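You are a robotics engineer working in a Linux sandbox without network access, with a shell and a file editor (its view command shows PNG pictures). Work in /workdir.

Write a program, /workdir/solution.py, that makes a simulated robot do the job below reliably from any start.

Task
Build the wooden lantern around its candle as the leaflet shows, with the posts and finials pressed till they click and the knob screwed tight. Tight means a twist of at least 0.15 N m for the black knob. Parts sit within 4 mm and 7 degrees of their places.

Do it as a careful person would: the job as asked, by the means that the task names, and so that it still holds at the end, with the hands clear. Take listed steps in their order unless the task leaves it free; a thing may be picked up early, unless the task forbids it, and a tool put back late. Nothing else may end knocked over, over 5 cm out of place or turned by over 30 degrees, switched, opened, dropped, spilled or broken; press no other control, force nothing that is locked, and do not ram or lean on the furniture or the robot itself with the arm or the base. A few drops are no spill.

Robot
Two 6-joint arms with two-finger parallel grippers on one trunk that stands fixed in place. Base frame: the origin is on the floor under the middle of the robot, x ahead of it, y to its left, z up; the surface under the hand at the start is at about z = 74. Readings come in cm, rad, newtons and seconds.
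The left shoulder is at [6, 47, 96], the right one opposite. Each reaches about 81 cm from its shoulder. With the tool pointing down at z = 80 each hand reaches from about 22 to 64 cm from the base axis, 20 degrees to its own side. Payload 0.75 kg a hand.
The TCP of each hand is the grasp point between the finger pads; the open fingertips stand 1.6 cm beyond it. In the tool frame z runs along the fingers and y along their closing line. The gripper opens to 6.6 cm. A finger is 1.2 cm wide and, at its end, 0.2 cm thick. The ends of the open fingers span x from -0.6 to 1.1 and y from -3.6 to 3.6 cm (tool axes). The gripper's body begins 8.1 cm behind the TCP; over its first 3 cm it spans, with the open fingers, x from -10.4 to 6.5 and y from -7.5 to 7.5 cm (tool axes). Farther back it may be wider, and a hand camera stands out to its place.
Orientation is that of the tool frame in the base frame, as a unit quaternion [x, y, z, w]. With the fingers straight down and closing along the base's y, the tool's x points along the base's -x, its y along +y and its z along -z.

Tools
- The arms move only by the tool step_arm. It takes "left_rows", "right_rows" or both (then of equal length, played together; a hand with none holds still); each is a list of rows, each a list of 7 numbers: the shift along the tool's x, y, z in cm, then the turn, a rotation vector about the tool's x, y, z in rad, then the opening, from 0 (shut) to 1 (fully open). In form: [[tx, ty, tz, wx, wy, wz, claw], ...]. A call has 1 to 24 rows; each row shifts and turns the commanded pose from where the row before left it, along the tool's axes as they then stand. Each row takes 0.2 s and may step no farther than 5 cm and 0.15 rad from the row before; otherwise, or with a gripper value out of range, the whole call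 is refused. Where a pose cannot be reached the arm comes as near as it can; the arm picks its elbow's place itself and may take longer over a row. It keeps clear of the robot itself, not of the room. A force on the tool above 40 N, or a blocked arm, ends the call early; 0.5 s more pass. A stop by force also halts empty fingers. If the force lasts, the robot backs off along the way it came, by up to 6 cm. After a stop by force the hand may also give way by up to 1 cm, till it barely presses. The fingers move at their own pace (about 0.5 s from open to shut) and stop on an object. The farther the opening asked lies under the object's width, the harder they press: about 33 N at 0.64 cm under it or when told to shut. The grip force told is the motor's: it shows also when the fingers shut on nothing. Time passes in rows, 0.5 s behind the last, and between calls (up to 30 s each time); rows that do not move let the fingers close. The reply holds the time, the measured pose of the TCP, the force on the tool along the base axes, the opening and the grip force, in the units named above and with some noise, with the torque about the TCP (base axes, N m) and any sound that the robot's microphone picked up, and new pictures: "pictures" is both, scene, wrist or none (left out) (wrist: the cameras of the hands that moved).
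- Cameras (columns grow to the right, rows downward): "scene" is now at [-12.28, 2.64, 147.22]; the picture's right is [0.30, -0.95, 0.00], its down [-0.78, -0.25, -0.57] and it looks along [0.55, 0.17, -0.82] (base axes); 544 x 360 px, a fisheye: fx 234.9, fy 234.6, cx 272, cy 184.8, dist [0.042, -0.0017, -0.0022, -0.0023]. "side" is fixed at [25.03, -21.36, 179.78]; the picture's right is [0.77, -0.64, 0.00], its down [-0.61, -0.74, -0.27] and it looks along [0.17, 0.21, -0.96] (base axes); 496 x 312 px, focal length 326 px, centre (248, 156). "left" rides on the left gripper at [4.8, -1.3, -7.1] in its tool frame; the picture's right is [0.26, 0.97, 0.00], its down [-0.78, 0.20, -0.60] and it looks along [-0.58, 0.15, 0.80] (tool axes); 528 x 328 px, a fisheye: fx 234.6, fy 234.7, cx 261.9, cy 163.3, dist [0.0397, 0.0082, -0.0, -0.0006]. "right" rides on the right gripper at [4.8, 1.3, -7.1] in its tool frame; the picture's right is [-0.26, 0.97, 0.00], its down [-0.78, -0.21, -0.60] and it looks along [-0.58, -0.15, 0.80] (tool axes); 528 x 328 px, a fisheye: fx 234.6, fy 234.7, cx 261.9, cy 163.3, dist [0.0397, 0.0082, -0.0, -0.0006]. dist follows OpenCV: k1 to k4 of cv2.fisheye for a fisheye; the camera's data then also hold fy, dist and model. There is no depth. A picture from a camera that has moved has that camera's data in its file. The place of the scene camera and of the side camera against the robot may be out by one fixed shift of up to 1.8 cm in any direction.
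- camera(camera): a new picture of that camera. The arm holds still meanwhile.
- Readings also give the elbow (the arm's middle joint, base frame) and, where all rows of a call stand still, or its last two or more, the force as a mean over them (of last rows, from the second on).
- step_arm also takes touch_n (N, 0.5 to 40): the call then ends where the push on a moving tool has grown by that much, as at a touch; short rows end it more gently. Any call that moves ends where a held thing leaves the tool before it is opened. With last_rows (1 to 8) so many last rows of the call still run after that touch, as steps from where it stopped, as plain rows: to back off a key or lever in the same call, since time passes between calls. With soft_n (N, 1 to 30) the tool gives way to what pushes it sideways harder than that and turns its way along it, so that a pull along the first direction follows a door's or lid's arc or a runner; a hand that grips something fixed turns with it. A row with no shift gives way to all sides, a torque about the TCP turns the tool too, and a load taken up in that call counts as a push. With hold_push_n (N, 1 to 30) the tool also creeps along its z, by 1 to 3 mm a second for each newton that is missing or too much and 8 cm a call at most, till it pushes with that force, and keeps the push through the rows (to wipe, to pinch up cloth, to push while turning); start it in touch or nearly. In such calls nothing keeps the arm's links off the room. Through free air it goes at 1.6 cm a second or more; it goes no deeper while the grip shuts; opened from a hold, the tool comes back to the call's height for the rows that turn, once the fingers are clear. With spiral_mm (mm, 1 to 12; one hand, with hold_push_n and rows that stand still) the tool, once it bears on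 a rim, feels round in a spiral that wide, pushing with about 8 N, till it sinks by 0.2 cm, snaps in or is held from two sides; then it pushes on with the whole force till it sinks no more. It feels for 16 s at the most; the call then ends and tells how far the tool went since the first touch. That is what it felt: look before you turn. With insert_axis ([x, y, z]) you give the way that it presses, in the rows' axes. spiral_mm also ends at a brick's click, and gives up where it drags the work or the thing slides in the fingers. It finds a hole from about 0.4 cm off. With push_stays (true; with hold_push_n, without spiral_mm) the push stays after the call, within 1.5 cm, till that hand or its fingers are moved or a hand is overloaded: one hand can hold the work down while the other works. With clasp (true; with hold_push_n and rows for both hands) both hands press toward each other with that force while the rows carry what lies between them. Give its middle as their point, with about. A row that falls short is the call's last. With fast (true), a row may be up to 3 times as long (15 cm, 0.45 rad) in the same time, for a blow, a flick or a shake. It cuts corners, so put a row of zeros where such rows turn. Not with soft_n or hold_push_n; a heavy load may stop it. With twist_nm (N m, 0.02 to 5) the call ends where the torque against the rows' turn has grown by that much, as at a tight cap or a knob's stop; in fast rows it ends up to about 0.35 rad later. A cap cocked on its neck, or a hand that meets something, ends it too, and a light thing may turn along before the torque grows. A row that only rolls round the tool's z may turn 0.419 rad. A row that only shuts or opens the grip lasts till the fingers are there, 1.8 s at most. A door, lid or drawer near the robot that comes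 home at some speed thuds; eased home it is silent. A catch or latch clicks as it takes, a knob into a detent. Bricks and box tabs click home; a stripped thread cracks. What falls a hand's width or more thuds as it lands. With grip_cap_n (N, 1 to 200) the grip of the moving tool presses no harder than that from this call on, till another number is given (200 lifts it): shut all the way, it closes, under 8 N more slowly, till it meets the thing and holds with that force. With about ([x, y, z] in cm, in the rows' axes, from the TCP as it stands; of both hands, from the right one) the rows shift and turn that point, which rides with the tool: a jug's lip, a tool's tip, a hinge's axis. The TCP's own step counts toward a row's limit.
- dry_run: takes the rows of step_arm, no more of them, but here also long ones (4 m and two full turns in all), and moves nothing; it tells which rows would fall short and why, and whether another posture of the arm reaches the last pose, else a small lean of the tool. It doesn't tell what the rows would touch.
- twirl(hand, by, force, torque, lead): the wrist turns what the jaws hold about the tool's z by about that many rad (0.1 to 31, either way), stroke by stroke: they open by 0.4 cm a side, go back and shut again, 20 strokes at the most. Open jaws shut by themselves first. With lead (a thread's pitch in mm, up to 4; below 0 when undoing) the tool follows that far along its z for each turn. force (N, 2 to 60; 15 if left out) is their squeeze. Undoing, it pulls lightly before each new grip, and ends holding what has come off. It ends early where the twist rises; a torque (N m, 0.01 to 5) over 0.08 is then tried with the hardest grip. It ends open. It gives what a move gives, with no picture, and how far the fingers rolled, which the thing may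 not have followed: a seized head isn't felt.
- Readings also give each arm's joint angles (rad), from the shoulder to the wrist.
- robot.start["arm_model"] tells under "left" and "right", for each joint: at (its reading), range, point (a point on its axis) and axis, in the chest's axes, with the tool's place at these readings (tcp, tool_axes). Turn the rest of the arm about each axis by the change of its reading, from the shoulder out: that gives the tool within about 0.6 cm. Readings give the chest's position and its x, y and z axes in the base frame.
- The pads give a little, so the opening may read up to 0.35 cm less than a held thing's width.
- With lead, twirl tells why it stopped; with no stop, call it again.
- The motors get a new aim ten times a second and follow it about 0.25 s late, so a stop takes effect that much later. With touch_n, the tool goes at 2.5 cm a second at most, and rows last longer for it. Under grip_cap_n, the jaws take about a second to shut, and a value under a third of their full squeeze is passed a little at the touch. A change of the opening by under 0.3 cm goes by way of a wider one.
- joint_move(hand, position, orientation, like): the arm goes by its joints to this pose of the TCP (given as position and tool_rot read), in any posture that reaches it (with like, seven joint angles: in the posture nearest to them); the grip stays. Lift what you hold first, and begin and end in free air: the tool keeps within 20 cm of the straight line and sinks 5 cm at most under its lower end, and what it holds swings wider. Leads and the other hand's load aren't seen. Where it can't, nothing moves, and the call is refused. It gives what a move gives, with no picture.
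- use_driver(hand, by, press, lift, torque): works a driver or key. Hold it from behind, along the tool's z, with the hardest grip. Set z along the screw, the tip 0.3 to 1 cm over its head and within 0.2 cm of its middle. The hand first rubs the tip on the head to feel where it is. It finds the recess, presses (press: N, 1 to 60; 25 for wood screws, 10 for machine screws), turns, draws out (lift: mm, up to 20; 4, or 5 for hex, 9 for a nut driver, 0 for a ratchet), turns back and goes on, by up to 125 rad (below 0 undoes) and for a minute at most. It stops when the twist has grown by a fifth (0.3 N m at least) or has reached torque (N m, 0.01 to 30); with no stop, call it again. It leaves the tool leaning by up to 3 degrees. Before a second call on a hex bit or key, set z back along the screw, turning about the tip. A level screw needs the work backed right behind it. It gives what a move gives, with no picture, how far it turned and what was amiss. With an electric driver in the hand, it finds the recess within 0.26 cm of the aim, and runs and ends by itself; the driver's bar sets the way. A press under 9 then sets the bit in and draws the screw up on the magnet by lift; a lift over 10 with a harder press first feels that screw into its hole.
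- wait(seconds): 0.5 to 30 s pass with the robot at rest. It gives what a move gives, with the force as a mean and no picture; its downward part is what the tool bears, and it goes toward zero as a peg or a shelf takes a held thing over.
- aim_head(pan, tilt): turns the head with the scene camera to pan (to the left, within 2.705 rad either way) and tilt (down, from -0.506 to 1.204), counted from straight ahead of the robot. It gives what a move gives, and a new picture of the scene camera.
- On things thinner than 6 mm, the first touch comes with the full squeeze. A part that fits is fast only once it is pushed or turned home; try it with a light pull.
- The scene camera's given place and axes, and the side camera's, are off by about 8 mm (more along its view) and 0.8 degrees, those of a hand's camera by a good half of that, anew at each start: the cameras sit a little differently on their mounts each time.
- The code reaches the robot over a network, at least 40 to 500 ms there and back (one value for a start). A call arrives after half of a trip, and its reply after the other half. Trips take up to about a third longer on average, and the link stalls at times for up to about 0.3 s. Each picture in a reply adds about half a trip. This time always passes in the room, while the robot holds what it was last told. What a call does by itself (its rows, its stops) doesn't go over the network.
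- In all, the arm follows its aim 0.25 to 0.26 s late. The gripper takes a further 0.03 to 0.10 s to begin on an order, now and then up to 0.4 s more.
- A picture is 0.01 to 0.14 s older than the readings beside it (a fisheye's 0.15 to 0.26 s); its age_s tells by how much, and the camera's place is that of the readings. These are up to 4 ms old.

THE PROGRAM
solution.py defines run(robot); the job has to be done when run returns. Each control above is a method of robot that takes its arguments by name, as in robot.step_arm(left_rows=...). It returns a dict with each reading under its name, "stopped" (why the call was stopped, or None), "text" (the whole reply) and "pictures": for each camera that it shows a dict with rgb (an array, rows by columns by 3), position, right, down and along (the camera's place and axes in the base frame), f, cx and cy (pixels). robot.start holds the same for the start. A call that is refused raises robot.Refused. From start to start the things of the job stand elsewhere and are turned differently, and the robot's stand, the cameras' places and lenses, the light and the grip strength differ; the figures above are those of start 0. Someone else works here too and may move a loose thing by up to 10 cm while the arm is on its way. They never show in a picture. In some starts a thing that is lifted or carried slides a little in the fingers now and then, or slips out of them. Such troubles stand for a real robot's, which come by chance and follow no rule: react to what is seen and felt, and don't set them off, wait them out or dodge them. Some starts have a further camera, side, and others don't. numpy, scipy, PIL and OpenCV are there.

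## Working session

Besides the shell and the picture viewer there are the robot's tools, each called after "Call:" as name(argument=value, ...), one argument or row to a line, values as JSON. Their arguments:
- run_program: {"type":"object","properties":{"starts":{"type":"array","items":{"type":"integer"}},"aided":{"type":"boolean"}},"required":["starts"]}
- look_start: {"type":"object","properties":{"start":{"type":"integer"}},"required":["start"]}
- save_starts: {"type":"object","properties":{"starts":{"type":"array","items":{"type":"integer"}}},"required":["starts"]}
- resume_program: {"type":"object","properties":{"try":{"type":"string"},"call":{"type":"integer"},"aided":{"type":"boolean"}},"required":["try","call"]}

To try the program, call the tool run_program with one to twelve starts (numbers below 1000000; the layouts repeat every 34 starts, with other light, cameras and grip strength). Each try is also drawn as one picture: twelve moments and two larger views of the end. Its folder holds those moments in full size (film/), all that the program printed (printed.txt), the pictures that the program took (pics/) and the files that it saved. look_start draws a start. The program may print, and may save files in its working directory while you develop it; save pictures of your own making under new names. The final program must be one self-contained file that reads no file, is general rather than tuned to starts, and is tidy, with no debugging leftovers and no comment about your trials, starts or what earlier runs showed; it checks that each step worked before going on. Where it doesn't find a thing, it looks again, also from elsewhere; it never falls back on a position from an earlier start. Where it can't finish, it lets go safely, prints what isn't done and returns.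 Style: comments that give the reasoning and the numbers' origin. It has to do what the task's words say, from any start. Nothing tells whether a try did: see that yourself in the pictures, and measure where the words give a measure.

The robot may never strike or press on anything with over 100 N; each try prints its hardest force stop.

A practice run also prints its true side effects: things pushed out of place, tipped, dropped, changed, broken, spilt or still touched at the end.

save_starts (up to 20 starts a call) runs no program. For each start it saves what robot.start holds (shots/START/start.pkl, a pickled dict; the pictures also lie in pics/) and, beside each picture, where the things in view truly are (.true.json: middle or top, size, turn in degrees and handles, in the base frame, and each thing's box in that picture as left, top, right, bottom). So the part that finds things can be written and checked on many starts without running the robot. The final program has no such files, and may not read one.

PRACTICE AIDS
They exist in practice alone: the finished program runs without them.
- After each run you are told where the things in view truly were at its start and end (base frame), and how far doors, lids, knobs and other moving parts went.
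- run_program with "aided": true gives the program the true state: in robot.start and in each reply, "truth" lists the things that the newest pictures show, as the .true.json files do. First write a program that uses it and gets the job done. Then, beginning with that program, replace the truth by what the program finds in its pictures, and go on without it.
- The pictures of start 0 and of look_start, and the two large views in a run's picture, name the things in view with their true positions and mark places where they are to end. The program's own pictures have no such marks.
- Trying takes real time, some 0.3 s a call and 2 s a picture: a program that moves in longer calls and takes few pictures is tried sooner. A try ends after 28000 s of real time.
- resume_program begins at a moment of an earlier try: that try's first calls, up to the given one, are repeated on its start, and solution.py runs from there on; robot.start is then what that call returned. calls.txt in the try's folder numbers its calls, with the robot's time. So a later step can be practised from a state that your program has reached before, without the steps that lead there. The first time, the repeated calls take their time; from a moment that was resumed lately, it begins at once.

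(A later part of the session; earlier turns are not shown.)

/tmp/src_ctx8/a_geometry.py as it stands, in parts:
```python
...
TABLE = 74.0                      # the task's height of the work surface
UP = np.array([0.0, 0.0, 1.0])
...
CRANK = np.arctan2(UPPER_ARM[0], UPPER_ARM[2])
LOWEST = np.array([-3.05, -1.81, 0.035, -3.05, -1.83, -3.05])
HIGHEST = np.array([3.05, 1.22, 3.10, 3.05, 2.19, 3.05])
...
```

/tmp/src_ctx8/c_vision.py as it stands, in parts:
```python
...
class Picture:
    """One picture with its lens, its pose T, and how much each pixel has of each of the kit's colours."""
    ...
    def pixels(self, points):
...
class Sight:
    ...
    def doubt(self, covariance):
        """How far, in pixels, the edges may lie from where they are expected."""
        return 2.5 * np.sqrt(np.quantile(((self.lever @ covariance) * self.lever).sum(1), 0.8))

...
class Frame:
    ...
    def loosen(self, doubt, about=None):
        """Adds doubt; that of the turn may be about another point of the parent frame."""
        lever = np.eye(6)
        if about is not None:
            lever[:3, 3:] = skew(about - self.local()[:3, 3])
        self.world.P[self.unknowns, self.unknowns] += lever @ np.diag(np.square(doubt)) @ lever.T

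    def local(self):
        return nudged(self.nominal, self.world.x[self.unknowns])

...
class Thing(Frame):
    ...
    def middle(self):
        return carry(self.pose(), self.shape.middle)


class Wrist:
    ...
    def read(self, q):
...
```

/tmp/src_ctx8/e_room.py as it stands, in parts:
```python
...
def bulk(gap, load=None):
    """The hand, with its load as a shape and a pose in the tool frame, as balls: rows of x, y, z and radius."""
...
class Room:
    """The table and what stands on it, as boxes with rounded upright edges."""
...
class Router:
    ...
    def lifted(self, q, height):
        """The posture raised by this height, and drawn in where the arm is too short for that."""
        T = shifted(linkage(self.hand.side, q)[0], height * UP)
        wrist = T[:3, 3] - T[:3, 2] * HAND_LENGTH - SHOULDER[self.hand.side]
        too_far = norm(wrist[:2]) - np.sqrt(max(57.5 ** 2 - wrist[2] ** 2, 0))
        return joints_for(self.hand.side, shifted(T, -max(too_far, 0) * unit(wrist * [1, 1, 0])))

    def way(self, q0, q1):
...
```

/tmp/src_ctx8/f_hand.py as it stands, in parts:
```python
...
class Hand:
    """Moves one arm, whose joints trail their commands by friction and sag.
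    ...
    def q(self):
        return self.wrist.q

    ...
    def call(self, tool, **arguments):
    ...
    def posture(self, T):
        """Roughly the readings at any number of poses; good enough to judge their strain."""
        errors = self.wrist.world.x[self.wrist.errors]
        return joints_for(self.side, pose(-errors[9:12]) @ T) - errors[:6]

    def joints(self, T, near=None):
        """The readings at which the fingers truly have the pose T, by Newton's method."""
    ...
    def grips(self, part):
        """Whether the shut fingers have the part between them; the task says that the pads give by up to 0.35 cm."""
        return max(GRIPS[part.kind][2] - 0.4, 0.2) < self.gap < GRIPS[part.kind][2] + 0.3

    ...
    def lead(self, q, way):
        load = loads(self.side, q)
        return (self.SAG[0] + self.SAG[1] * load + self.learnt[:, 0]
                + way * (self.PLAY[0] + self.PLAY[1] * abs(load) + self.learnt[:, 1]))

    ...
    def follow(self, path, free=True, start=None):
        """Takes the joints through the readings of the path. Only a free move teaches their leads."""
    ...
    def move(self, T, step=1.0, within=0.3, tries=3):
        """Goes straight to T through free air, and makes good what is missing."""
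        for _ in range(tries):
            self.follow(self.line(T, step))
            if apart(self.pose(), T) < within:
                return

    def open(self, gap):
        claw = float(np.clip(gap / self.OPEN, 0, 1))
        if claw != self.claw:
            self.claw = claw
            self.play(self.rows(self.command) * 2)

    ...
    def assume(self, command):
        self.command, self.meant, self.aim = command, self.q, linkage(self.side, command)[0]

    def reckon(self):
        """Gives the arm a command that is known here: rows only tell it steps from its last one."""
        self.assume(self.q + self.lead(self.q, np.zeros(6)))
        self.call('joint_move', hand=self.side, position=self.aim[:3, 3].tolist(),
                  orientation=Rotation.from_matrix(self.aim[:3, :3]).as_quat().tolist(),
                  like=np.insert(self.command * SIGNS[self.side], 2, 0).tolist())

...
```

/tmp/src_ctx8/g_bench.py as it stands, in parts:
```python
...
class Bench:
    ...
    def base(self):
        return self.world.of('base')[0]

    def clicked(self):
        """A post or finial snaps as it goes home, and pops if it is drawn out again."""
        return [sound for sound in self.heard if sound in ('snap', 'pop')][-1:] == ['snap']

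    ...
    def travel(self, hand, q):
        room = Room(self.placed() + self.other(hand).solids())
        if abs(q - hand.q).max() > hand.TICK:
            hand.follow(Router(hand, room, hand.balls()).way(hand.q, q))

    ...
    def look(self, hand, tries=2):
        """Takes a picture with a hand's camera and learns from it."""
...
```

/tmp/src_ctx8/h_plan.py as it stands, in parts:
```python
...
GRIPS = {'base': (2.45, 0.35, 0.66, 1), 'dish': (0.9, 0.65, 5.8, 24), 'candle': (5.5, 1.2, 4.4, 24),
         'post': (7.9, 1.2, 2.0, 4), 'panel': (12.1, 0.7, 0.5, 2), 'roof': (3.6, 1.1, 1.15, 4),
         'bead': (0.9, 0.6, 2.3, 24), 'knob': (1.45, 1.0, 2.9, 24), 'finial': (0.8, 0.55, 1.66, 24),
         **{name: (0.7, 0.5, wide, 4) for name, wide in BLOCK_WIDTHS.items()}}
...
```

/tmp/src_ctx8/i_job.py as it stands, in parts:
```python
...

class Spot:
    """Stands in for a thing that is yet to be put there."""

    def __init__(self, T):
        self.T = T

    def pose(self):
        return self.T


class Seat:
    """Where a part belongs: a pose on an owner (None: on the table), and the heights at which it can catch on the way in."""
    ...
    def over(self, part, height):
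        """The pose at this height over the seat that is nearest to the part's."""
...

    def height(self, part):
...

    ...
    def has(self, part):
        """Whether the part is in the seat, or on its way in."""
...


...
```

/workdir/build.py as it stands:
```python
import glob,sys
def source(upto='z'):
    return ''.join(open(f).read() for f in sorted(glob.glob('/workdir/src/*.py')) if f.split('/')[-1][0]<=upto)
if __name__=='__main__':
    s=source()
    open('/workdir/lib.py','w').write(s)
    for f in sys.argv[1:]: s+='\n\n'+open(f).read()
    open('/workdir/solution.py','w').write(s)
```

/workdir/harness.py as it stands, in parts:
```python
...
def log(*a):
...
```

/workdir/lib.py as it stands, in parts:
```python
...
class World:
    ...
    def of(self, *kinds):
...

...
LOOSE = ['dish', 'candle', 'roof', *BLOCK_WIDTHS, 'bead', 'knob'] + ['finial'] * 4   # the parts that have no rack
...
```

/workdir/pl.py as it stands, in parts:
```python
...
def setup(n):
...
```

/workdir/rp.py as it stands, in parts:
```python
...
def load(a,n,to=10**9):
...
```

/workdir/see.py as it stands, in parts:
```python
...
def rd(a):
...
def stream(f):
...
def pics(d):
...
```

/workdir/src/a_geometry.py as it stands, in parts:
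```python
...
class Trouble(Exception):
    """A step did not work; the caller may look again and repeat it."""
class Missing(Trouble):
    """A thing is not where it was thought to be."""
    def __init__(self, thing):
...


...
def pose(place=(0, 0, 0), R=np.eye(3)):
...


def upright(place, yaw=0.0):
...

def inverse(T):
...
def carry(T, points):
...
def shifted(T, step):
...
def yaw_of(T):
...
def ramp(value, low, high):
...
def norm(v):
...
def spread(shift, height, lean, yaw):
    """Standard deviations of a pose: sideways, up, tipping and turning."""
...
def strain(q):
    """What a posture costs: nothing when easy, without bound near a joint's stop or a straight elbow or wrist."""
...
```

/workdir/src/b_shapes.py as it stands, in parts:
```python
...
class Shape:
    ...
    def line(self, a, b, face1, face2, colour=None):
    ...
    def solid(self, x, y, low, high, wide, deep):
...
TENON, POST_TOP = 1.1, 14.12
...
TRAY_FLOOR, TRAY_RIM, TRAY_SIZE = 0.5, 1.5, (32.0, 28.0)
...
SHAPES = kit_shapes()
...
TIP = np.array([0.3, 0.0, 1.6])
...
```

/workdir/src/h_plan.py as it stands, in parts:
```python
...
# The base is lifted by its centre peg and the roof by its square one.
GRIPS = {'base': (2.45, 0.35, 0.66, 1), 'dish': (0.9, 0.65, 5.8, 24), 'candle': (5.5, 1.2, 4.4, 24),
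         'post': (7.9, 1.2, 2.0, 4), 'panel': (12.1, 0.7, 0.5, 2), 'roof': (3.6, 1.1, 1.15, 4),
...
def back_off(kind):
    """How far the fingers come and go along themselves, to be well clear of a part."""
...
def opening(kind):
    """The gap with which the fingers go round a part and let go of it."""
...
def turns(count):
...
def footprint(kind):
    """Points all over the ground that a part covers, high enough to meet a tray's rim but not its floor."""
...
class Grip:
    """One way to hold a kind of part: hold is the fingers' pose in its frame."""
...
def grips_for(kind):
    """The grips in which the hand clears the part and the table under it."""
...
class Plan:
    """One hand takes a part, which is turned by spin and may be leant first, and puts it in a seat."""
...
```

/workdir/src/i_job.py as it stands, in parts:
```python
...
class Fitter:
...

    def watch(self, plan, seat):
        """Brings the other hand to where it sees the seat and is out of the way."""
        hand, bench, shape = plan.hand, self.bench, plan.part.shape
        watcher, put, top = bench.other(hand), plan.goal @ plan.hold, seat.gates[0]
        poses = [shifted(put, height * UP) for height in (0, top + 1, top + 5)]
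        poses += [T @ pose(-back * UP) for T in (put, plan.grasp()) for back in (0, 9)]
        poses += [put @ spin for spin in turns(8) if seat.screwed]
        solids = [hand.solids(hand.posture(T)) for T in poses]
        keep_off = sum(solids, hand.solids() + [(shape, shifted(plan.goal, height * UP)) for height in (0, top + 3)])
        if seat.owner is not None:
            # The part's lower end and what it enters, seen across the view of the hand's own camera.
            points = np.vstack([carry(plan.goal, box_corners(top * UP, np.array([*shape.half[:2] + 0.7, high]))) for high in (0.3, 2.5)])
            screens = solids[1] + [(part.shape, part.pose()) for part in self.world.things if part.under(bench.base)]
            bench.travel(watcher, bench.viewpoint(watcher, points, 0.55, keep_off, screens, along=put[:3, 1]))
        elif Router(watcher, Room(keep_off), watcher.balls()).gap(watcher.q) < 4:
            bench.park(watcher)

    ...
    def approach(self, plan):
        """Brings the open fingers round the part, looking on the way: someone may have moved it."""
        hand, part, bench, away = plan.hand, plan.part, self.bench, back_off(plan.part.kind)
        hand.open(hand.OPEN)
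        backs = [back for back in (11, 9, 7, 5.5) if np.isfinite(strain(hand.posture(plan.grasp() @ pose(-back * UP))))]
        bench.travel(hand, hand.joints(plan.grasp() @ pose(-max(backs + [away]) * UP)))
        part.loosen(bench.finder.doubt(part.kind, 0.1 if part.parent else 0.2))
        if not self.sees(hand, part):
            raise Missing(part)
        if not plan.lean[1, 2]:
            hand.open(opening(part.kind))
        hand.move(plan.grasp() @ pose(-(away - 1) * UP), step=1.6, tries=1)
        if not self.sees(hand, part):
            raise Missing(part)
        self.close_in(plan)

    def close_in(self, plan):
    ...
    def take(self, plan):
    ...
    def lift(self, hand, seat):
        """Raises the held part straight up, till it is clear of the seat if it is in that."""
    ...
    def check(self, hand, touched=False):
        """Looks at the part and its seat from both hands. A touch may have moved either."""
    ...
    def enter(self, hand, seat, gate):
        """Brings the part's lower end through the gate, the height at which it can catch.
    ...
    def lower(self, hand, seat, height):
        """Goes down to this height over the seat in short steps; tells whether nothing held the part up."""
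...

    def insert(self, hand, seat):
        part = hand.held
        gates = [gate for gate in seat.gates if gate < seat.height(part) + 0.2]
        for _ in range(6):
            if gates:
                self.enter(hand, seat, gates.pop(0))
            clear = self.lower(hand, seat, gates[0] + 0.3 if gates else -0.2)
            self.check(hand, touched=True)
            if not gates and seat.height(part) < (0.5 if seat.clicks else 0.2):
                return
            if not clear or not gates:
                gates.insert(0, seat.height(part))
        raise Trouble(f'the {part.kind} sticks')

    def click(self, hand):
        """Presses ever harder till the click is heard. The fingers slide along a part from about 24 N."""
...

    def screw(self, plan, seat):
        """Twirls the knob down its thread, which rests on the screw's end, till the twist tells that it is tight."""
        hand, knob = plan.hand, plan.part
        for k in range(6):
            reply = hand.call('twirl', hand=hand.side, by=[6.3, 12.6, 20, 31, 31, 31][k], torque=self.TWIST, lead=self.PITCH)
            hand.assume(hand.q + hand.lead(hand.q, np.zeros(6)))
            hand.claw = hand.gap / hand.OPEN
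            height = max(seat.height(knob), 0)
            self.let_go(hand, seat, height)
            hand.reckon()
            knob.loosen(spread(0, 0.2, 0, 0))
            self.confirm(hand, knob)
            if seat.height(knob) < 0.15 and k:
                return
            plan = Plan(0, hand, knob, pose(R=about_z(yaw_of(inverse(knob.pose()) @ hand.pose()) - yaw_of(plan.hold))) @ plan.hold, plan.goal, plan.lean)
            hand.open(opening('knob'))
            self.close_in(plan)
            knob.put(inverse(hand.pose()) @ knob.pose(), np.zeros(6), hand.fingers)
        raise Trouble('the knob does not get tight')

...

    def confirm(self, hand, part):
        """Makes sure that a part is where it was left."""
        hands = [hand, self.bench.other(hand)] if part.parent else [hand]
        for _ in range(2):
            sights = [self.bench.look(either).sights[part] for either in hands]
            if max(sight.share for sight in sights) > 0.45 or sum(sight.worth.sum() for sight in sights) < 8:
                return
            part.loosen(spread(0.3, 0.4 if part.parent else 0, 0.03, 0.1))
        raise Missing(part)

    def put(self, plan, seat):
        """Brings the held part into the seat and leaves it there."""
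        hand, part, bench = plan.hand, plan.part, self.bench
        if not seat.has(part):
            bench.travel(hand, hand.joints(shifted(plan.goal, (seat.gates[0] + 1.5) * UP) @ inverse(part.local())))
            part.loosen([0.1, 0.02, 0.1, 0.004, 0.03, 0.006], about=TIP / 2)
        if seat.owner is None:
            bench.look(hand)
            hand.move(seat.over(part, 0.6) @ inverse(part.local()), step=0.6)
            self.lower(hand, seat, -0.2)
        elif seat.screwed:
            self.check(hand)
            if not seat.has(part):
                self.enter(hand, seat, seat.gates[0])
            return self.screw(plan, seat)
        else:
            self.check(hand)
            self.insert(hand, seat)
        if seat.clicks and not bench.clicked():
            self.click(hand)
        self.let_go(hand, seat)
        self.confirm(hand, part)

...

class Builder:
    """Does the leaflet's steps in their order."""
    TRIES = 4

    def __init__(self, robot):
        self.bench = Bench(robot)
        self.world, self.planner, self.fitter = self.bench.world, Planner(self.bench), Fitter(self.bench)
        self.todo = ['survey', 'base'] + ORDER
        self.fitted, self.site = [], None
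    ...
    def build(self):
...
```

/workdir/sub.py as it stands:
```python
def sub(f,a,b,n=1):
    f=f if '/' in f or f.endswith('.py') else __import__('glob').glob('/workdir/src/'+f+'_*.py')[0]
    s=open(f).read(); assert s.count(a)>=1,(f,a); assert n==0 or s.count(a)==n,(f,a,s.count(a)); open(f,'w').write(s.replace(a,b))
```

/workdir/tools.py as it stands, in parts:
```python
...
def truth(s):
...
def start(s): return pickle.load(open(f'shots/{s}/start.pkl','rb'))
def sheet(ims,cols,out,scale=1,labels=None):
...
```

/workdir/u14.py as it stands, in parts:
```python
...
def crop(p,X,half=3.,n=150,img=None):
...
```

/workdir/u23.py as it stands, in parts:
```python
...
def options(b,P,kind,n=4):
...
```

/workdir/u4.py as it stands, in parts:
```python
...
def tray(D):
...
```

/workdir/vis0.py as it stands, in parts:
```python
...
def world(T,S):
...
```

```bash
cd /workdir; export OMP_NUM_THREADS=1 OPENBLAS_NUM_THREADS=1; cat > u26.py <<'E'
import build,pickle
exec(build.source()); np.set_printoptions(precision=1,suppress=True,linewidth=200)
out=[]
for n in range(34):
    th,fr=pickle.load(open(f'layouts/{n}.pkl','rb')); g=lambda k:[T for a,T,p in th if a==k]
    for k,T,p in th:
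        if k in LOOSE and k!='roof':
            for tr in g('tray'):
                P=carry(inverse(tr)@T,footprint(k)[:,:3])[:,:2]; d=(np.array([15.25,13.25])-abs(P)).min(0)
                if d.min()>-1.5 and d.max()<2.2: print(n,k,T[:2,3],d)
                elif d.min()>-1.5 and d.min()<0.3: out.append('%d %s %.1f'%(n,k[:4],d.min()))
print(out)
E
python u26.py; cat see.py | head -40; ls runs/020_start64/pics | head -50 | tr '\n' ' '
```

```text
2 large block [ 39.  -19.4] [1.8 0. ]
4 dish [ 64.6 -48. ] [0.2 1.8]
4 bead [39.2 28.8] [-0.1 -0.4]
5 bead [32.3 43. ] [2.1 0.4]
9 dish [ 43.1 -28. ] [-0.   0.4]
15 bead [37.2 34.1] [0.1 2.1]
21 large block [ 30.6 -19.9] [-0.   0.5]
30 bead [30.1 13.5] [ 0.8 -0.1]
['2 dish -0.3', '4 knob -0.2', '5 cand 0.1', '5 knob -0.2', '6 fini 0.0', '6 knob 0.2', '7 smal -0.2', '10 fini 0.2', '10 knob -0.5', '15 medi -0.1', '15 fini -0.3', '17 cand 0.1', '17 fini 0.2', '18 smal 0.1', '19 smal -0.3', '20 fini 0.1', '22 larg 0.1', '26 fini 0.1', '26 fini -0.1', '27 bead -0.5', '31 fini 0.3', '32 fini -0.4', '32 smal 0.3']
# see.py START[:RUN] call call ... [--raw] [--crop=x0,y0,x1,y1] [--sc=2] [--cols=2]: pictures with the fitted edges
import sys,pickle,glob,os,cv2,numpy as np
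from PIL import Image
from tools import sheet
def rd(a):
    s,_,n=a.partition(':'); return sorted(glob.glob(f'/workdir/runs/{"%03d"%int(n) if n else "*"}_start{s}'))[-1]
def stream(f):
    f=open(f,'rb'); out=[]
    while True:
        try: out.append(pickle.load(f))
        except Exception: return out
def first(d): return int(open(d+'/log.txt').readline()[1:].split()[0])
def pics(d):
    L=stream(d+'/log.pkl'); n0=first(d); out={}
    for c in('left','right','scene','side'):
        F=sorted(glob.glob(f'{d}/pics/*_{c}.png'),key=lambda f:int(os.path.basename(f).split('_')[0])); use=[k for k,e in enumerate(L) if c in e[2]['pictures']]
        for k,f in zip(use[::-1],F[::-1]): out.setdefault(n0+k,{})[c]=f
    return L,n0,out
if __name__=='__main__':
    o=dict(a[2:].partition('=')[::2] for a in sys.argv if a.startswith('--')); A=[a for a in sys.argv[1:] if not a.startswith('--')]
    ims=[]; lab=[]; sc=float(o.get('sc',1.5))
    for a in A:
        if a[0]=='s' or a is A[0]: d=rd(a.lstrip('s')); L,n0,P=pics(d); D={e[0]:e for e in stream(d+'/dots.pkl')}; continue
        n=int(a); f=list(P[n].values())[0]; im=np.array(Image.open(f).convert('RGB')); h,w=im.shape[:2]
        if 'gamma' in o: im=(255*(im/255)**float(o['gamma'])).astype(np.uint8)
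        im=cv2.resize(im,None,fx=sc,fy=sc,interpolation=cv2.INTER_CUBIC)
        if n in D and 'raw' not in o:
            free=np.unpackbits(D[n][3])[:h*w].reshape(h,w); cs,_=cv2.findContours(cv2.resize(free,None,fx=sc,fy=sc,interpolation=0),cv2.RETR_LIST,cv2.CHAIN_APPROX_SIMPLE); cv2.drawContours(im,cs,-1,(90,90,255),1)
            for u,v,g in D[n][2]: cv2.circle(im,(int(((u+.5)*sc-.5)*16),int(((v+.5)*sc-.5)*16)),14,(0,255,255) if g else (255,0,0),-1,cv2.LINE_AA,4)
        if 'crop' in o: x0,y0,x1,y1=(int(float(v)*sc) for v in o['crop'].split(',')); im=im[y0:y1,x0:x1]
        ims.append(im); lab.append(n)
    sheet(ims,int(o.get('cols',2)),'/workdir/v/a.png',1,lab)
000_left.json 000_left.png 000_right.json 000_right.png 000_scene.json 000_scene.png 000_side.json 000_side.png 006_scene.json 006_scene.png 011_left.json 011_left.png 014_left.json 014_left.png 016_left.json 016_left.png 019_left.json 019_left.png 021_left.json 021_left.png 024_left.json 024_left.png 027_left.json 027_left.png 029_left.json 029_left.png 035_right.json 035_right.png 038_right.json 038_right.png 040_right.json 040_right.png 043_right.json 043_right.png 045_right.json 045_right.png 
```

```bash
cd /workdir; export OMP_NUM_THREADS=1 OPENBLAS_NUM_THREADS=1; python - <<'E'
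import json,glob,numpy as np
from PIL import Image
from tools import sheet,truth
ims=[]
for s,name in((30,'bead'),(4,'bead'),(9,'dish'),(21,'large'),(10,'knob'),(27,'bead'),(32,'finial'),(2,'dish')):
    best=None
    for f in glob.glob(f'shots/{s}/pics/*.true.json'):
        for t in json.load(open(f))['things']:
            if name in t['name']:
                b=t.get('box') or t.get('picture_box'); w=b[2]-b[0]
                if best is None or w>best[0]: best=(w,f,b,t)
    if not best: continue
    w,f,b,t=best; print(s,f.split('/')[-1],t)
    cx,cy=(b[0]+b[2])/2,(b[1]+b[3])/2; r=max(w*1.6,25)
    ims.append(Image.open(f.replace('.true.json','.png')).crop((int(cx-r),int(cy-r),int(cx+r),int(cy+r))).resize((250,250),Image.BICUBIC))
sheet(ims,4,'v/a.png')
E
```

```text
30 000_right.true.json {'name': 'white bead', 'centre': [30.3, 13.5, 75.4], 'size': [2.5, 2.3, 1.8], 'yaw': 125.0, 'tilt': 0, 'foot_top_z': [74.5, 76.3], 'box': [392, 23, 413, 43]}Traceback (most recent call last):
  File "<stdin>", line 10, in <module>
TypeError: 'NoneType' object is not subscriptable
```

View /workdir/v/a.png

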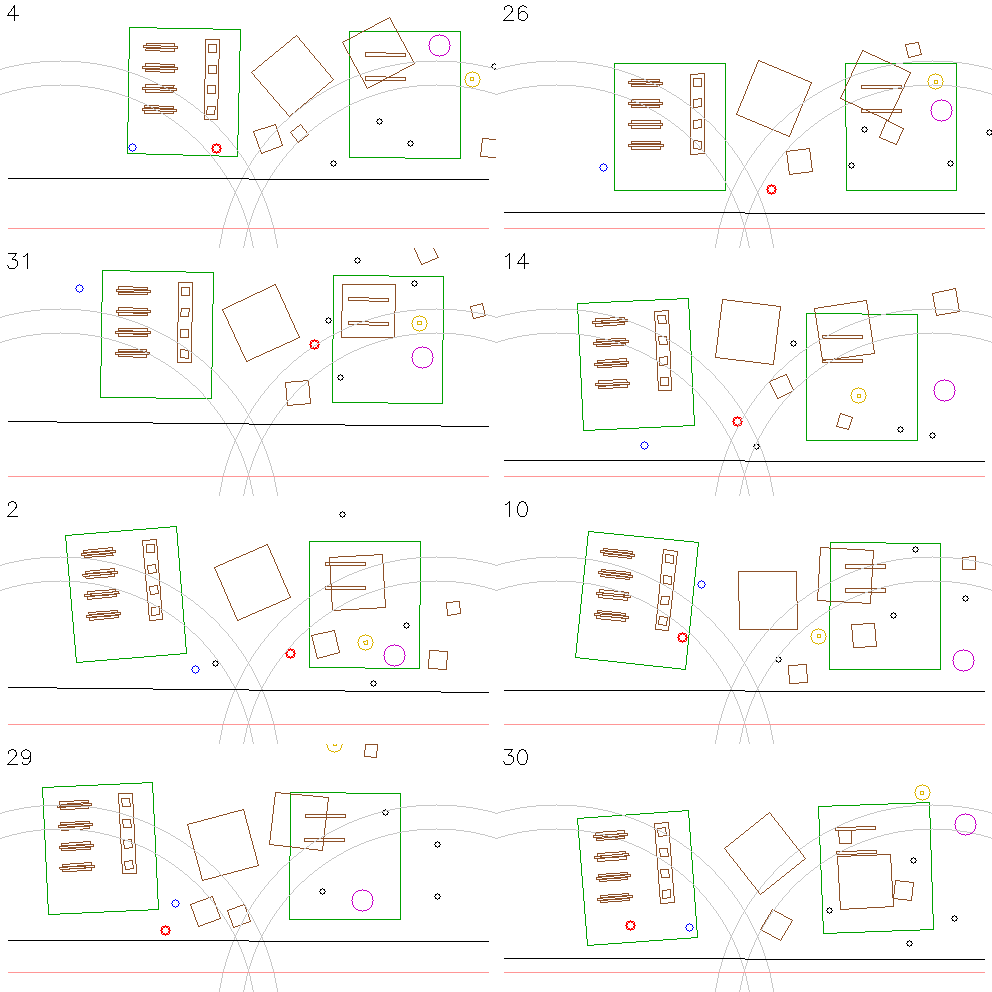

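```bash
cd /workdir; export OMP_NUM_THREADS=1 OPENBLAS_NUM_THREADS=1; cat > crop.py <<'E'
import json,glob,numpy as np,sys,pickle
from PIL import Image
from tools import sheet
from see import rd
def best(s,name,n=2):
    out=[]
    for f in glob.glob(rd(str(s))+'/pics/*.true.json'):
        for t in json.load(open(f))['things']:
            if name in t['name'] and t.get('box'): b=t['box']; out.append((min(b[2]-b[0],b[3]-b[1]),f,b,t))
    ims=[]
    for w,f,b,t in sorted(out,key=lambda o:-o[0])[:n]:
        cx,cy=(b[0]+b[2])/2,(b[1]+b[3])/2; r=max(w*1.3,28); print(s,f.split('/')[-1],t['centre'],t['size'])
        ims.append(Image.open(f.replace('.true.json','.png')).crop((int(cx-r),int(cy-r),int(cx+r),int(cy+r))).resize((250,250),Image.BICUBIC))
    return ims
ims=[]
for a in sys.argv[1:]: s,k=a.split(','); ims+=best(s,k)
sheet(ims,4,'v/a.png')
E
ls runs/020_start64/pics | grep -c true; python - <<'E'
import sys; sys.path.insert(0,'/workdir')
from see import *
L=stream(rd('64')+'/log.pkl'); print([k for k in L[12][2]]); 
for e in L:
    if e[0]=='camera': print(e[2].get('truth') and e[2]['truth'][:2]); break
E
```

```text
0
['stopped', 'text', 'time', 'left_position', 'left_tool_rot', 'left_ft_force', 'left_torque', 'left_finger_gap', 'left_finger_force', 'left_joint angles', 'left_elbow', 'right_position', 'right_tool_rot', 'right_ft_force', 'right_torque', 'right_finger_gap', 'right_finger_force', 'right_joint angles', 'right_elbow', "left joints allow a turn about the tool's z of", 'chest position', 'chest axes', 'head pan, tilt', 'truth', 'pictures']
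[{'name': 'lantern base', 'centre': [48.8, -5.3, 75.3], 'size': [14.5, 14.5, 2.7], 'yaw': -141.0, 'tilt': 0, 'foot_top_z': [74.0, 76.7]}, {'name': 'candle dish', 'centre': [56.3, -55.6, 74.7], 'size': [5.8, 5.8, 1.5], 'yaw': 91.0, 'tilt': 0, 'foot_top_z': [74.0, 75.5]}]
```

```bash
cd /workdir; export OMP_NUM_THREADS=1 OPENBLAS_NUM_THREADS=1; cat > crop.py <<'E'
import build,sys
exec(build.source('c'))
from see import *
def best(s,name,n=2):
    d=rd(str(s)); L,n0,P=pics(d); out=[]
    for k,e in enumerate(L):
        if e[0]=='camera':
            c,p=list(e[2]['pictures'].items())[0]
            for t in e[2].get('truth',[]):
                if name in t['name']:
                    o=Picture.__new__(Picture); o.T=pose(p['position'],np.array([p['right'],p['down'],p['along']]).T); o.focus=np.array([p['f']]*2); o.centre=np.array([p['cx'],p['cy']]); o.fisheye=np.array(p['dist'])
                    out.append((norm(np.array(t['centre'])-p['position']),P[n0+k][c],o.pixels(np.array(t['centre'])),t))
    ims=[]
    for w,f,(cx,cy),t in sorted(out,key=lambda o:o[0])[:n]:
        r=235/w*(t['size'][0]/2+4.5); print(s,f.split('/')[-1],t['centre'],t['size'])
        ims.append(Image.open(f).crop((int(cx-r),int(cy-r),int(cx+r),int(cy+r))).resize((250,250),Image.BICUBIC))
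    return ims
ims=[]
for a in sys.argv[1:]: s,k=a.split(','); ims+=best(s,k)
sheet(ims,4,'v/a.png')
E
python crop.py 64,bead 38,bead 43,dish 55,large 44,knob 61,bead; python - <<'E'
import sys; sys.path.insert(0,'/workdir')
from see import *
L=stream(rd('64')+'/log.pkl'); print(L[12][2]["left joints allow a turn about the tool's z of"], L[12][2]['left_joint angles'])
E
```

```text
64 024_left.png [30.3, 13.5, 75.4] [2.5, 2.3, 1.8]
64 027_left.png [30.3, 13.5, 75.4] [2.5, 2.3, 1.8]
[0.175, -5.934] [-0.098, -0.339, 0.0, 2.176, -0.021, 0.822, -2.887]Traceback (most recent call last):
  File "/workdir/crop.py", line 19, in <module>
    for a in sys.argv[1:]: s,k=a.split(','); ims+=best(s,k)
                                                  ~~~~^^^^^
  File "/workdir/crop.py", line 5, in best
    d=rd(str(s)); L,n0,P=pics(d); out=[]
                         ~~~~^^^
  File "/workdir/see.py", line 14, in pics
    L=stream(d+'/log.pkl'); n0=first(d); out={}
                               ~~~~~^^^
  File "/workdir/see.py", line 12, in first
    def first(d): return int(open(d+'/log.txt').readline()[1:].split()[0])
                             ~~~~^^^^^^^^^^^^^^
FileNotFoundError: [Errno 2] No such file or directory: '/workdir/runs/009_start38/log.txt'
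```

View /workdir/v/a.png

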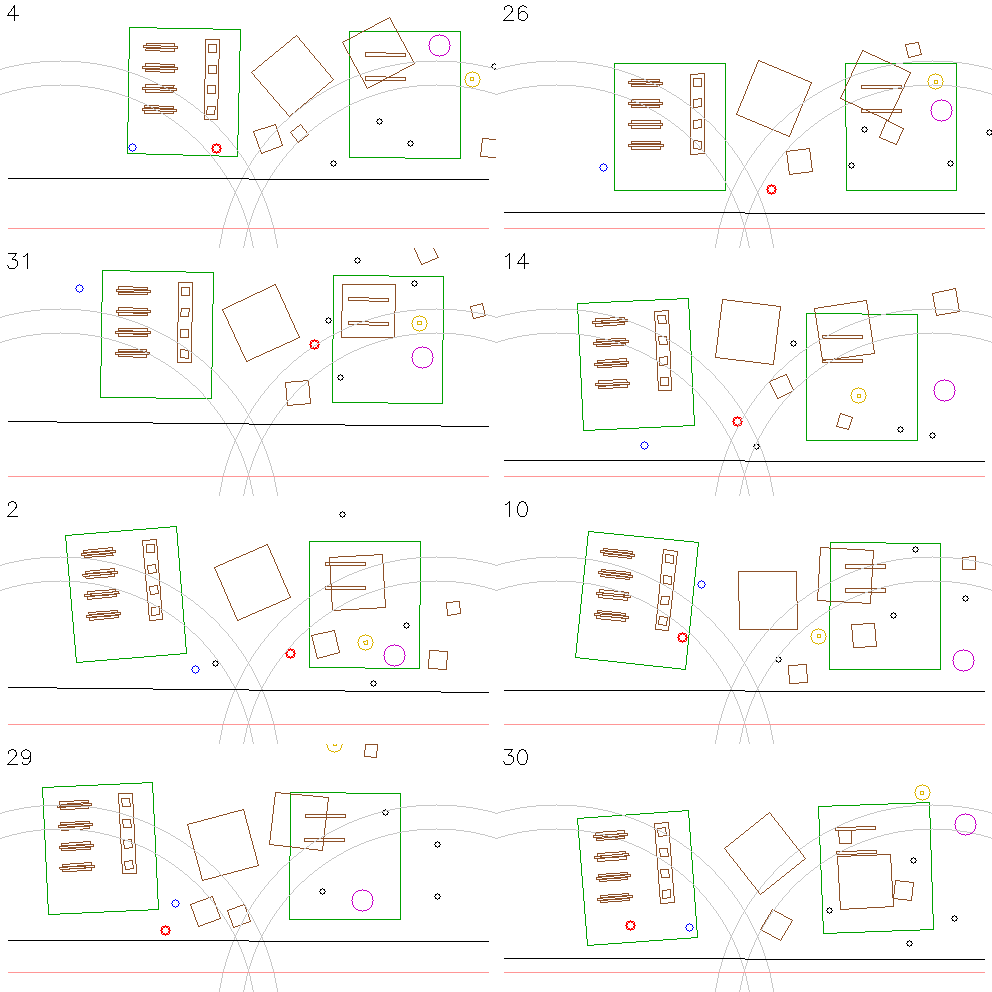

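```bash
cd /workdir; export OMP_NUM_THREADS=1 OPENBLAS_NUM_THREADS=1; python crop.py 64,bead 55,large 61,bead 49,bead && echo done
```

```text
64 024_left.png [30.3, 13.5, 75.4] [2.5, 2.3, 1.8]
64 027_left.png [30.3, 13.5, 75.4] [2.5, 2.3, 1.8]
55 041_right.png [31.5, -20.1, 75.1] [5.8, 5.8, 1.2]
55 044_right.png [31.5, -20.1, 75.1] [5.8, 5.8, 1.2]
61 017_left.png [63.9, 36.5, 75.4] [2.5, 2.3, 1.8]
61 011_left.png [63.9, 36.5, 75.4] [2.5, 2.3, 1.8]
49 014_left.png [37.2, 33.9, 75.4] [2.5, 2.3, 1.8]
49 019_left.png [37.2, 33.9, 75.4] [2.5, 2.3, 1.8]
done
```

View /workdir/v/a.png

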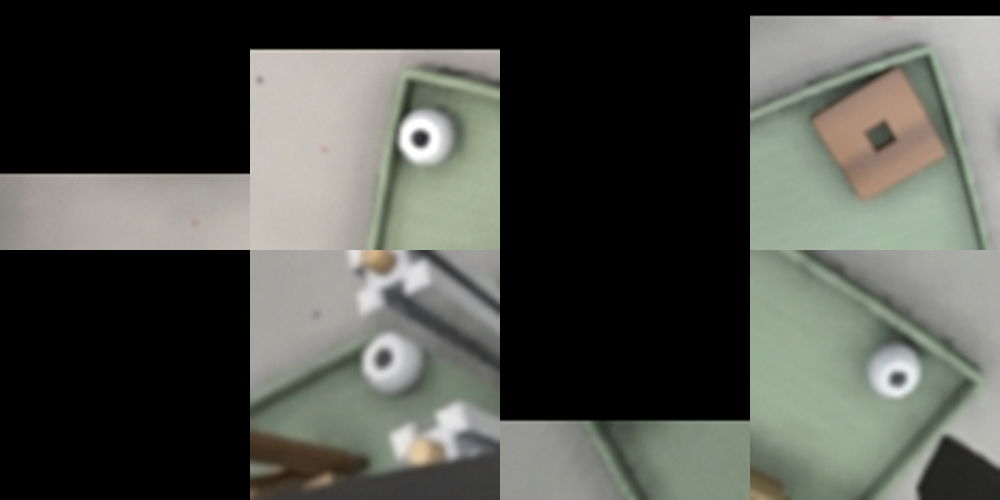

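```bash
cd /workdir; python - <<'E'
import sys; sys.path.insert(0,'/workdir')
from sub import sub
sub('b',"""        tray.solid(sign * (long / 2 - 0.45), 0, 0, TRAY_RIM - 0.15, 0.6, wide - 0.3)
        tray.solid(0, sign * (wide / 2 - 0.45), 0, TRAY_RIM - 0.15, long - 0.3, 0.6)""",
"""        tray.solid(sign * (long / 2 - 0.3), 0, 0, TRAY_RIM - 0.15, 0.35, wide - 0.25)
        tray.solid(0, sign * (wide / 2 - 0.3), 0, TRAY_RIM - 0.15, long - 0.25, 0.35)""")
sub('a',"""    cost = (3 * ramp(-bend, -0.9, -0.4) ** 2 + 2 * ramp(-pitch, -0.7, -0.3) ** 2 + 0.3 * twist ** 2
            + ramp(roll, 2.6, 2.9))
    allowed = ((q > LOWEST + 0.12) & (q < HIGHEST - 0.12)).all(-1) & (bend > 0.4) & (bend < 2.4) & (pitch > 0.3) & (twist < 1.9)
""","""    cost = (3 * ramp(-bend, -0.9, -0.4) ** 2 + 2 * ramp(-pitch, -0.7, -0.3) ** 2 + 0.3 * twist ** 2
            + ramp(roll, 2.6, 2.9) + 2 * ramp(q[..., 1] - HIGHEST[1], -0.13, -0.03))
    spare = np.minimum(q - LOWEST, HIGHEST - q) - [0.12, 0.03, 0.12, 0.12, 0.12, 0.12]   # the shoulder's stop bounds the reach
    allowed = (spare > 0).all(-1) & (bend > 0.4) & (bend < 2.4) & (pitch > 0.3) & (twist < 1.9)
""")
sub('h','''def opening(kind):
    """The gap with which the fingers go round a part and let go of it."""
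    return min(GRIPS[kind][2] + 1.4, Hand.OPEN)
''','''def opening(kind, cramped=False):
    """The gap with which the fingers go round a part and let go of it."""
    return min(GRIPS[kind][2] + (0.55 if cramped else 1.4), Hand.OPEN)


@functools.cache
def bulk_round(kind, cramped=False):
    return bulk(opening(kind, cramped))
''')
sub('h','''@functools.cache
def bulk_round(kind):
    return bulk(opening(kind))


class Planner''','class Planner')
sub('h',"""    room, balls = Room([(SHAPES[kind], pose(TABLE * UP))]), bulk(opening(kind))
""","""    room = Room([(SHAPES[kind], pose(TABLE * UP))])
""")
sub('h',"TABLE * UP), balls, upward=4)","TABLE * UP), bulk_round(kind), upward=4)")
sub('h',"""        kind, best = self.seat.kind, (np.inf, 0)
""","""        kind, best = self.seat.kind, (np.inf, None)
""")
sub('h',"""            gap = min(self.room.gap(T, bulk_round(kind), upward=4) for T in way)
            if gap > 0.1:
                best = min(best, (self.options[grip, k] + 3 * ramp(-gap, -1.5, -0.1) ** 2, k))
""","""            for cramped in (False, True):
                gap = min(self.room.gap(T, bulk_round(kind, cramped), upward=4) for T in way)
                cost = self.options[grip, k] + 3 * ramp(-gap, -1.5, -0.1) ** 2 + 2 * cramped + 20 * max(0.1 - gap, 0)
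                if gap > -0.1 and cost < best[0]:
                    best = cost, (k, cramped)
                if not -0.6 < gap < 0.1:
                    break
""")
sub('h',"""        return Plan(self.hands[hand], part, grips_for(kind)[number], *start.variants[start.chosen[grip]],
                    stop.seat, stop.poses[stop.chosen[grip]])
""","""        (first, tight), (second, tighter) = start.chosen[grip], stop.chosen[grip]
        return Plan(self.hands[hand], part, grips_for(kind)[number], *start.variants[first], stop.seat, stop.poses[second],
                    (opening(kind, tight), opening(kind, tighter)))
""")
sub('h',"""    def __init__(self, hand, part, grip, lean, spin, seat, goal):
        self.hand, self.part, self.grip, self.lean, self.seat = hand, part, grip, lean, seat
""","""    def __init__(self, hand, part, grip, lean, spin, seat, goal, openings):
        self.hand, self.part, self.grip, self.lean, self.seat, self.openings = hand, part, grip, lean, seat, openings
""")
sub('h',"""        self.options = (strains[0] + strains[1:].mean(0)
                        + np.repeat(15 * np.abs(leans), GRIPS[seat.kind][3]))
""","""        self.options = strains[0] + strains[1:].mean(0) + np.repeat(15 * np.abs(leans), GRIPS[seat.kind][3])
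""")
E
export OMP_NUM_THREADS=1 OPENBLAS_NUM_THREADS=1; (python u24.py 9,dish 16,large_block 30,bead > /tmp/a.txt 2>&1 &  python pl.py 29 31 > /tmp/b.txt 2>&1; wait); cat /tmp/a.txt /tmp/b.txt | grep -v '^ \|^[lr] \|Error'
```

```text
9 ok [40.  8.] cpu 27 *fin:l6 *lar:l8 *med:l8 dis:r4
Traceback (most recent call last):
29 FAIL no hand can bring the candle to its place [35.  7.] cpu 47 *lar:l8 *med:r8 *fin:r10 *fin:l6
31 ok [40. -3.] cpu 19 *lar:r7 *fin:r9 pos:l5 pan:l6 pan:l4 med:r4 kno:r6 fin:r4 fin:r4
```

```bash
cd /workdir; export OMP_NUM_THREADS=1 OPENBLAS_NUM_THREADS=1; python pl.py 16 30 > /tmp/a.txt 2>&1 & cat > u27.py <<'E'
from pl import *
b=setup(29); c=b.world.of('candle')[0]; h=b.bench.hands['right']; print(c.pose()[:3,3], [t for t in __import__('tools').truth(29) if t['name']=='candle' or 'candle' in t['name']][:3])
for hgt in (5.5,6.3):
  GRIPS['candle']=(hgt,1.2,4.4,24)
  for t in np.arange(.7,1.5,.1):
    g=Grip('candle',t); q=h.posture(c.pose()@turns(24)@g.hold); k=(q[:,2]*-1).argmin(); print(hgt,'%.1f'%t,q[k],'bend %.2f'%(q[k,2]-CRANK))
E
python u27.py; wait; cat /tmp/a.txt
```

```text
[ 75.93 -21.69  74.  ] [{'name': 'candle dish', 'centre': [37.4, -28.6, 75.2], 'size': [5.8, 5.8, 1.5], 'yaw': 82.0, 'tilt': 0, 'foot_top_z': [74.5, 76.0], 'box': [8, -12, 16, 4]}, {'name': 'battery candle', 'centre': [76.2, -21.9, 78.4], 'size': [4.4, 4.4, 8.9], 'yaw': -65.0, 'tilt': 0, 'foot_top_z': [74.0, 82.9]}]
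5.5 0.7 [ 0.42  1.39  0.2  -0.34  0.93  0.54] bend 0.00
5.5 0.8 [ 0.37  1.28  0.46 -0.15  0.61  0.2 ] bend 0.26
5.5 0.9 [ 0.37  1.19  0.68 -0.26  0.38  0.31] bend 0.49
5.5 1.0 [ 0.37  1.16  0.81 -0.54  0.2   0.6 ] bend 0.62
5.5 1.1 [ 0.38  1.15  0.9  -1.62  0.11  1.68] bend 0.70
5.5 1.2 [ 0.38  1.16  0.95 -2.53  0.2   2.59] bend 0.76
5.5 1.3 [ 0.38  1.18  0.98 -2.77  0.34  2.82] bend 0.79
5.5 1.4 [ 0.38  1.21  0.98 -2.86  0.47  2.91] bend 0.79
6.3 0.7 [ 0.42  1.37  0.2  -0.34  0.94  0.54] bend 0.00
6.3 0.8 [ 0.37  1.26  0.46 -0.14  0.62  0.2 ] bend 0.27
6.3 0.9 [ 0.37  1.18  0.69 -0.25  0.39  0.3 ] bend 0.49
6.3 1.0 [ 0.37  1.14  0.82 -0.52  0.21  0.57] bend 0.63
6.3 1.1 [ 0.38  1.13  0.91 -1.54  0.11  1.59] bend 0.71
6.3 1.2 [ 0.38  1.14  0.96 -2.51  0.2   2.56] bend 0.77
6.3 1.3 [ 0.38  1.16  0.99 -2.76  0.33  2.81] bend 0.80
6.3 1.4 [ 0.38  1.19  1.   -2.86  0.47  2.91] bend 0.80
16 ok [36.  5.] cpu 19 *kno:l5 *fin:l8 lar:l6
30 ok [30.  2.] cpu 24 *lar:r7 bea:l5 fin:r6
```

```bash
cd /workdir; python - <<'E'
import sys; sys.path.insert(0,'/workdir')
from sub import sub
sub('a',"2 * ramp(-pitch, -0.7, -0.3) ** 2","3 * ramp(-pitch, -0.7, -0.2) ** 2")
sub('a',"(pitch > 0.3)","(pitch > 0.2)")
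sub('h',"'candle': (5.5, 1.2, 4.4, 24)","'candle': (5.9, 0.9, 4.4, 24)")
s=open('src/i_job.py').read()
a=s.index("class Spot") if "class Spot" in s else None
print(a)
sub('i',"""    def watch(self, plan, seat):
        \"\"\"Brings the other hand to where it sees the seat and is out of the way.\"\"\"
        hand, bench, shape = plan.hand, self.bench, plan.part.shape
""","""    def watch(self, plan):
        \"\"\"Brings the other hand to where it sees the seat and is out of the way.\"\"\"
        hand, bench, shape, seat = plan.hand, self.bench, plan.part.shape, plan.seat
""")
sub('i',"poses = [shifted(put, height * UP) for height in (0, top + 1, top + 5)]","poses = [shifted(put, height * UP) for height in (0, top + 1, top + 5)]")
sub('i',"""        if not plan.lean[1, 2]:
            hand.open(opening(part.kind))
""","""        if not plan.lean[1, 2]:
            hand.open(plan.openings[0])
""")
sub('i',"""    def insert(self, hand, seat):
        part = hand.held
""","""    def insert(self, hand, seat, short):
        \"\"\"Brings the held part down into the seat, all but the last short bit.\"\"\"
        part = hand.held
""")
sub('i',"gates[0] + 0.3 if gates else -0.2)","gates[0] + 0.3 if gates else short - 0.2)")
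sub('i',"seat.height(part) < (0.5 if seat.clicks else 0.2):","seat.height(part) < short + (0.5 if seat.clicks or short else 0.2):")
a=s.index("    def screw(self"); b=s.index("    def confirm(self")
old=s[a:b]
sub('i',old,'''    def screw(self, plan):
        """Twirls the knob, which rests on the screw's end, down its thread till the twist tells that it is tight."""
        hand, knob, seat = plan.hand, plan.part, plan.seat
        for k in range(5):
            reply = hand.call('twirl', hand=hand.side, by=[6.3, 12.6, 20, 31, 10][k], torque=self.TWIST, lead=self.PITCH)
            hand.assume(hand.q + hand.lead(hand.q, np.zeros(6)))
            hand.claw = hand.gap / hand.OPEN
            self.let_go(plan, max(seat.height(knob), 0))
            hand.reckon()
            knob.loosen(spread(0, 0.2, 0, 0))
            self.confirm(hand, knob)
            if seat.height(knob) < 0.15 and k:
                return
            plan.hold = inverse(knob.pose()) @ plan.goal @ plan.first
            hand.open(opening('knob'))
            self.close_in(plan)
            knob.put(inverse(hand.pose()) @ knob.pose(), np.zeros(6), hand.fingers)
        raise Trouble('the knob does not get tight')

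    def let_go(self, plan, height=0.0):
        hand, part, seat, bench = plan.hand, plan.part, plan.seat, self.bench
        hand.open(plan.openings[1])
        hand.held = None
        if seat.owner is None:
            T = part.pose()
            part.put(upright([*T[:2, 3], seat.pose()[2, 3]], yaw_of(T)), bench.finder.doubt(part.kind, 0.2))
        else:
            part.put(inverse(seat.owner.pose()) @ seat.over(part, height), spread(0.04, 0.1, 0.006, 0.02), seat.owner)
            bench.base.loosen(spread(0.15, 0.002, 0.0002, 0.015))
        hand.move(hand.pose() @ pose(-back_off(part.kind) * UP), step=1.0, tries=1)
        hand.open(hand.OPEN)

''')
s=open('src/i_job.py').read()
a=s.index("    def put(self"); b=s.index("class Builder:")
sub('i',s[a:b],'''    def put(self, plan):
        """Brings the held part into the seat and leaves it there."""
        hand, part, seat, bench = plan.hand, plan.part, plan.seat, self.bench
        if not seat.has(part):
            bench.travel(hand, hand.joints(shifted(plan.goal, (seat.gates[0] + 1.2) * UP) @ inverse(part.local())))
            part.loosen([0.1, 0.02, 0.1, 0.004, 0.03, 0.006], about=TIP / 2)
        if seat.owner is None:
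            bench.look(hand)
            hand.move(seat.over(part, 0.6) @ inverse(part.local()), step=0.6)
            self.lower(hand, seat, -0.2)
        elif seat.screwed:
            self.check(hand)
            if not seat.has(part):
                self.enter(hand, seat, seat.gates[0])
            plan.first = plan.hold
            return self.screw(plan)
        else:
            self.check(hand)
            self.insert(hand, seat, plan.grip.short)
        if seat.clicks and not bench.clicked():
            self.click(hand)
        self.let_go(plan)
        self.confirm(hand, part)

    def begin(self, plan):
        part = plan.part
        self.watch(plan)
        racked = part.parent is not None and part.parent.kind == 'rack'
        origin = Seat(part.kind, part.parent, part.local(), [TENON]) if racked else Seat(part.kind, None, part.pose())
        self.errand = plan, plan.seat if plan.seat.has(part) else origin
        self.take(plan)

    def transfer(self, plan):
        self.begin(plan)
        if not plan.seat.has(plan.part):
            self.lift(plan.hand, plan.seat)
        self.put(plan)
        self.errand = None

    def slide(self, plan, poses):
        """Slides the base along the poses. Its peg is too short to carry it safely, so it is only just lifted."""
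        hand = plan.hand
        self.begin(plan)
        path = [hand.q]
        for T in poses:
            path += hand.line(shifted(T, 0.3 * UP) @ inverse(plan.part.local()), 1.0, path[-1], slow=False)
        hand.follow(path[1:], free=False)
        self.lower(hand, plan.seat, -0.1)
        self.let_go(plan)
        self.confirm(hand, plan.part)
        self.errand = None

    def recover(self):
        """After a trouble, leaves the hand open and in free air. What it still holds goes back to where it was."""
        plan, origin = self.errand
        hand, part, seat = plan.hand, plan.part, plan.seat
        slipped = hand.held and not hand.grips(part)
        if hand.held and not slipped:
            if part.kind == 'base' or seat.screwed and seat.has(part):
                self.let_go(plan, max(seat.height(part), 0))
            else:
                self.lift(hand, seat)
                hand.reckon()
                plan.seat, plan.goal = origin, origin.over(part, 0) if origin is seat else origin.pose()
                plan.openings = plan.openings[:1] * 2
                self.put(plan)
        else:
            if slipped:
                part.put(part.pose(), np.zeros(6))
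            hand.held = None
            hand.open(max(plan.openings[0], hand.gap))
            back = hand.pose() @ pose(-back_off(part.kind) * UP)
            if norm(hand.pose()[:3, 3] - part.middle()) < part.shape.radius + 4 and np.isfinite(strain(hand.posture(back))):
                hand.move(back, tries=1)
            hand.open(hand.OPEN)
        hand.reckon()
        self.errand = None
        if slipped:
            raise Missing(part)


''')
E
cat fake.py; sed -n 1,12p src/i_job.py
```

```text
None
# kinematic dry run of the job logic on recorded layouts (no vision, no physics)
import build,sys,time,pickle,os,glob,traceback,types
src=build.source()+'\n'+open('harness.py').read().replace("exec(open('/workdir/opt.py').read())","")
exec(compile(src,'lib_fake','exec')); open('lib_fake','w').write(src)
class Fake:
    class Refused(Exception): pass
    def __init__(s):
        s.start=pickle.load(open('/workdir/shots/0/start.pkl','rb')); s.t=0
        s.q={h:np.array(s.start[h+'_joint angles'])[READINGS]*SIGNS[h] for h in HANDS}; s.g={h:6.6 for h in HANDS}; s.rows=0
    def reply(s):
        r=dict(stopped=None,text='heard: snap',time=s.t,pictures={})
        for h in HANDS:
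            r[h+'_joint angles']=np.insert(s.q[h]*SIGNS[h],2,0); r[h+'_finger_gap']=s.g[h]; r[h+'_ft_force']=[0,0,0]; r[h+'_torque']=[0,0,0]
            T=linkage(h,s.q[h])[0]; r[h+'_position']=T[:3,3]; r[h+'_tool_rot']=Rotation.from_matrix(T[:3,:3]).as_quat()
        return r
    def camera(s,**k): return s.reply()
    def joint_move(s,**k): return s.reply()
    def wait(s,**k): return s.reply()
    def twirl(s,**k): s.g[k['hand']]=4; h=k['hand']; s.q[h]=joints_for(h,shifted(linkage(h,s.q[h])[0],-.3*UP)); return {**s.reply(),'text':'twist'}
    def step_arm(s,**k):
        for h in HANDS:
            for row in k.get(h+'_rows',[]):
                assert norm(row[:3])<=5 and norm(row[3:6])<=.15,row
                T=linkage(h,s.q[h])[0]@pose(row[:3],turn(row[3:6])); s.q[h]=joints_for(h,T); s.g[h]=row[6]*6.6 or GRIPS[OPT['focus'].kind][2]; s.t+=.2
        s.t+=.7; return s.reply()
Hand.SAG=Hand.SAG*0; Hand.PLAY=Hand.PLAY*0; Hand.STIFFNESS=Hand.STIFFNESS*1e5
class AnySight(dict):
    def __missing__(s,k): return types.SimpleNamespace(share=1.,worth=np.ones(30),count=30)
def nolook(b,h,*a,**k): NPIC[0]+=1; return types.SimpleNamespace(sights=AnySight(),T=h.camera.pose())
Bench.look=nolook
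def layout(n):
    return pickle.load(open(f'/workdir/layouts/{n}.pkl','rb'))
def fake(n,verbose=False):
    os.chdir('/tmp'); LOGF[:]=[open(f'/tmp/fake{n}.txt','w')]; PX[:]=[Proxy(Fake())]; B[:]=[]; B.append(Builder(PX[0])); b=B[0]; things,front=layout(n); made=[]; NPIC[0]=0
    for kind,T,par in things: made.append(b.world.add(kind,T,np.zeros(6),None if par is None else made[par]))
    b.bench.finder.front=front; b.todo.pop(0); t0=time.process_time()
    for h in b.bench.hands.values(): b.bench.park(h)
    try: b.build(); res='ok' if not b.todo else 'NOT DONE '+b.todo[0]
    except Exception as e: res='FAILED %s %r'%(b.todo[:1],e); log(traceback.format_exc()); verbose and traceback.print_exc()
    txt=open(f'/tmp/fake{n}.txt').read().split('\n'); P=[l.split() for l in txt if ' plan ' in l]
    print(n,res,'site',None if b.site is None else b.site[:2,3],'t %.0f cpu %.0f pics %d'%(PX[0].t,time.process_time()-t0,NPIC[0]),'moves',len(P),'hard:',' '.join('%s:%s:%s'%(p[3][:3],p[p.index('cost')-1][0],p[p.index('cost')+1]) for p in P if float(p[p.index('cost')+1])>2.5),flush=True)
def checkpoint(*a): pass
Pk=lambda f:types.SimpleNamespace(dump=lambda b:None)
if __name__=='__main__':
    for n in sys.argv[1:]: fake(int(n),len(sys.argv)==2)


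# ---------------------------------------------------------------- building

class Fitter:
    """Takes single parts and puts them in their seats."""
    TWIST = 0.22   # N m: the task's 0.15, with room for the error of the motors' torque
    PITCH = 1.5    # mm

    def __init__(self, bench):
        self.bench, self.world = bench, bench.world
        self.errand = None   # the plan at work, its seat, and where the part was taken
```

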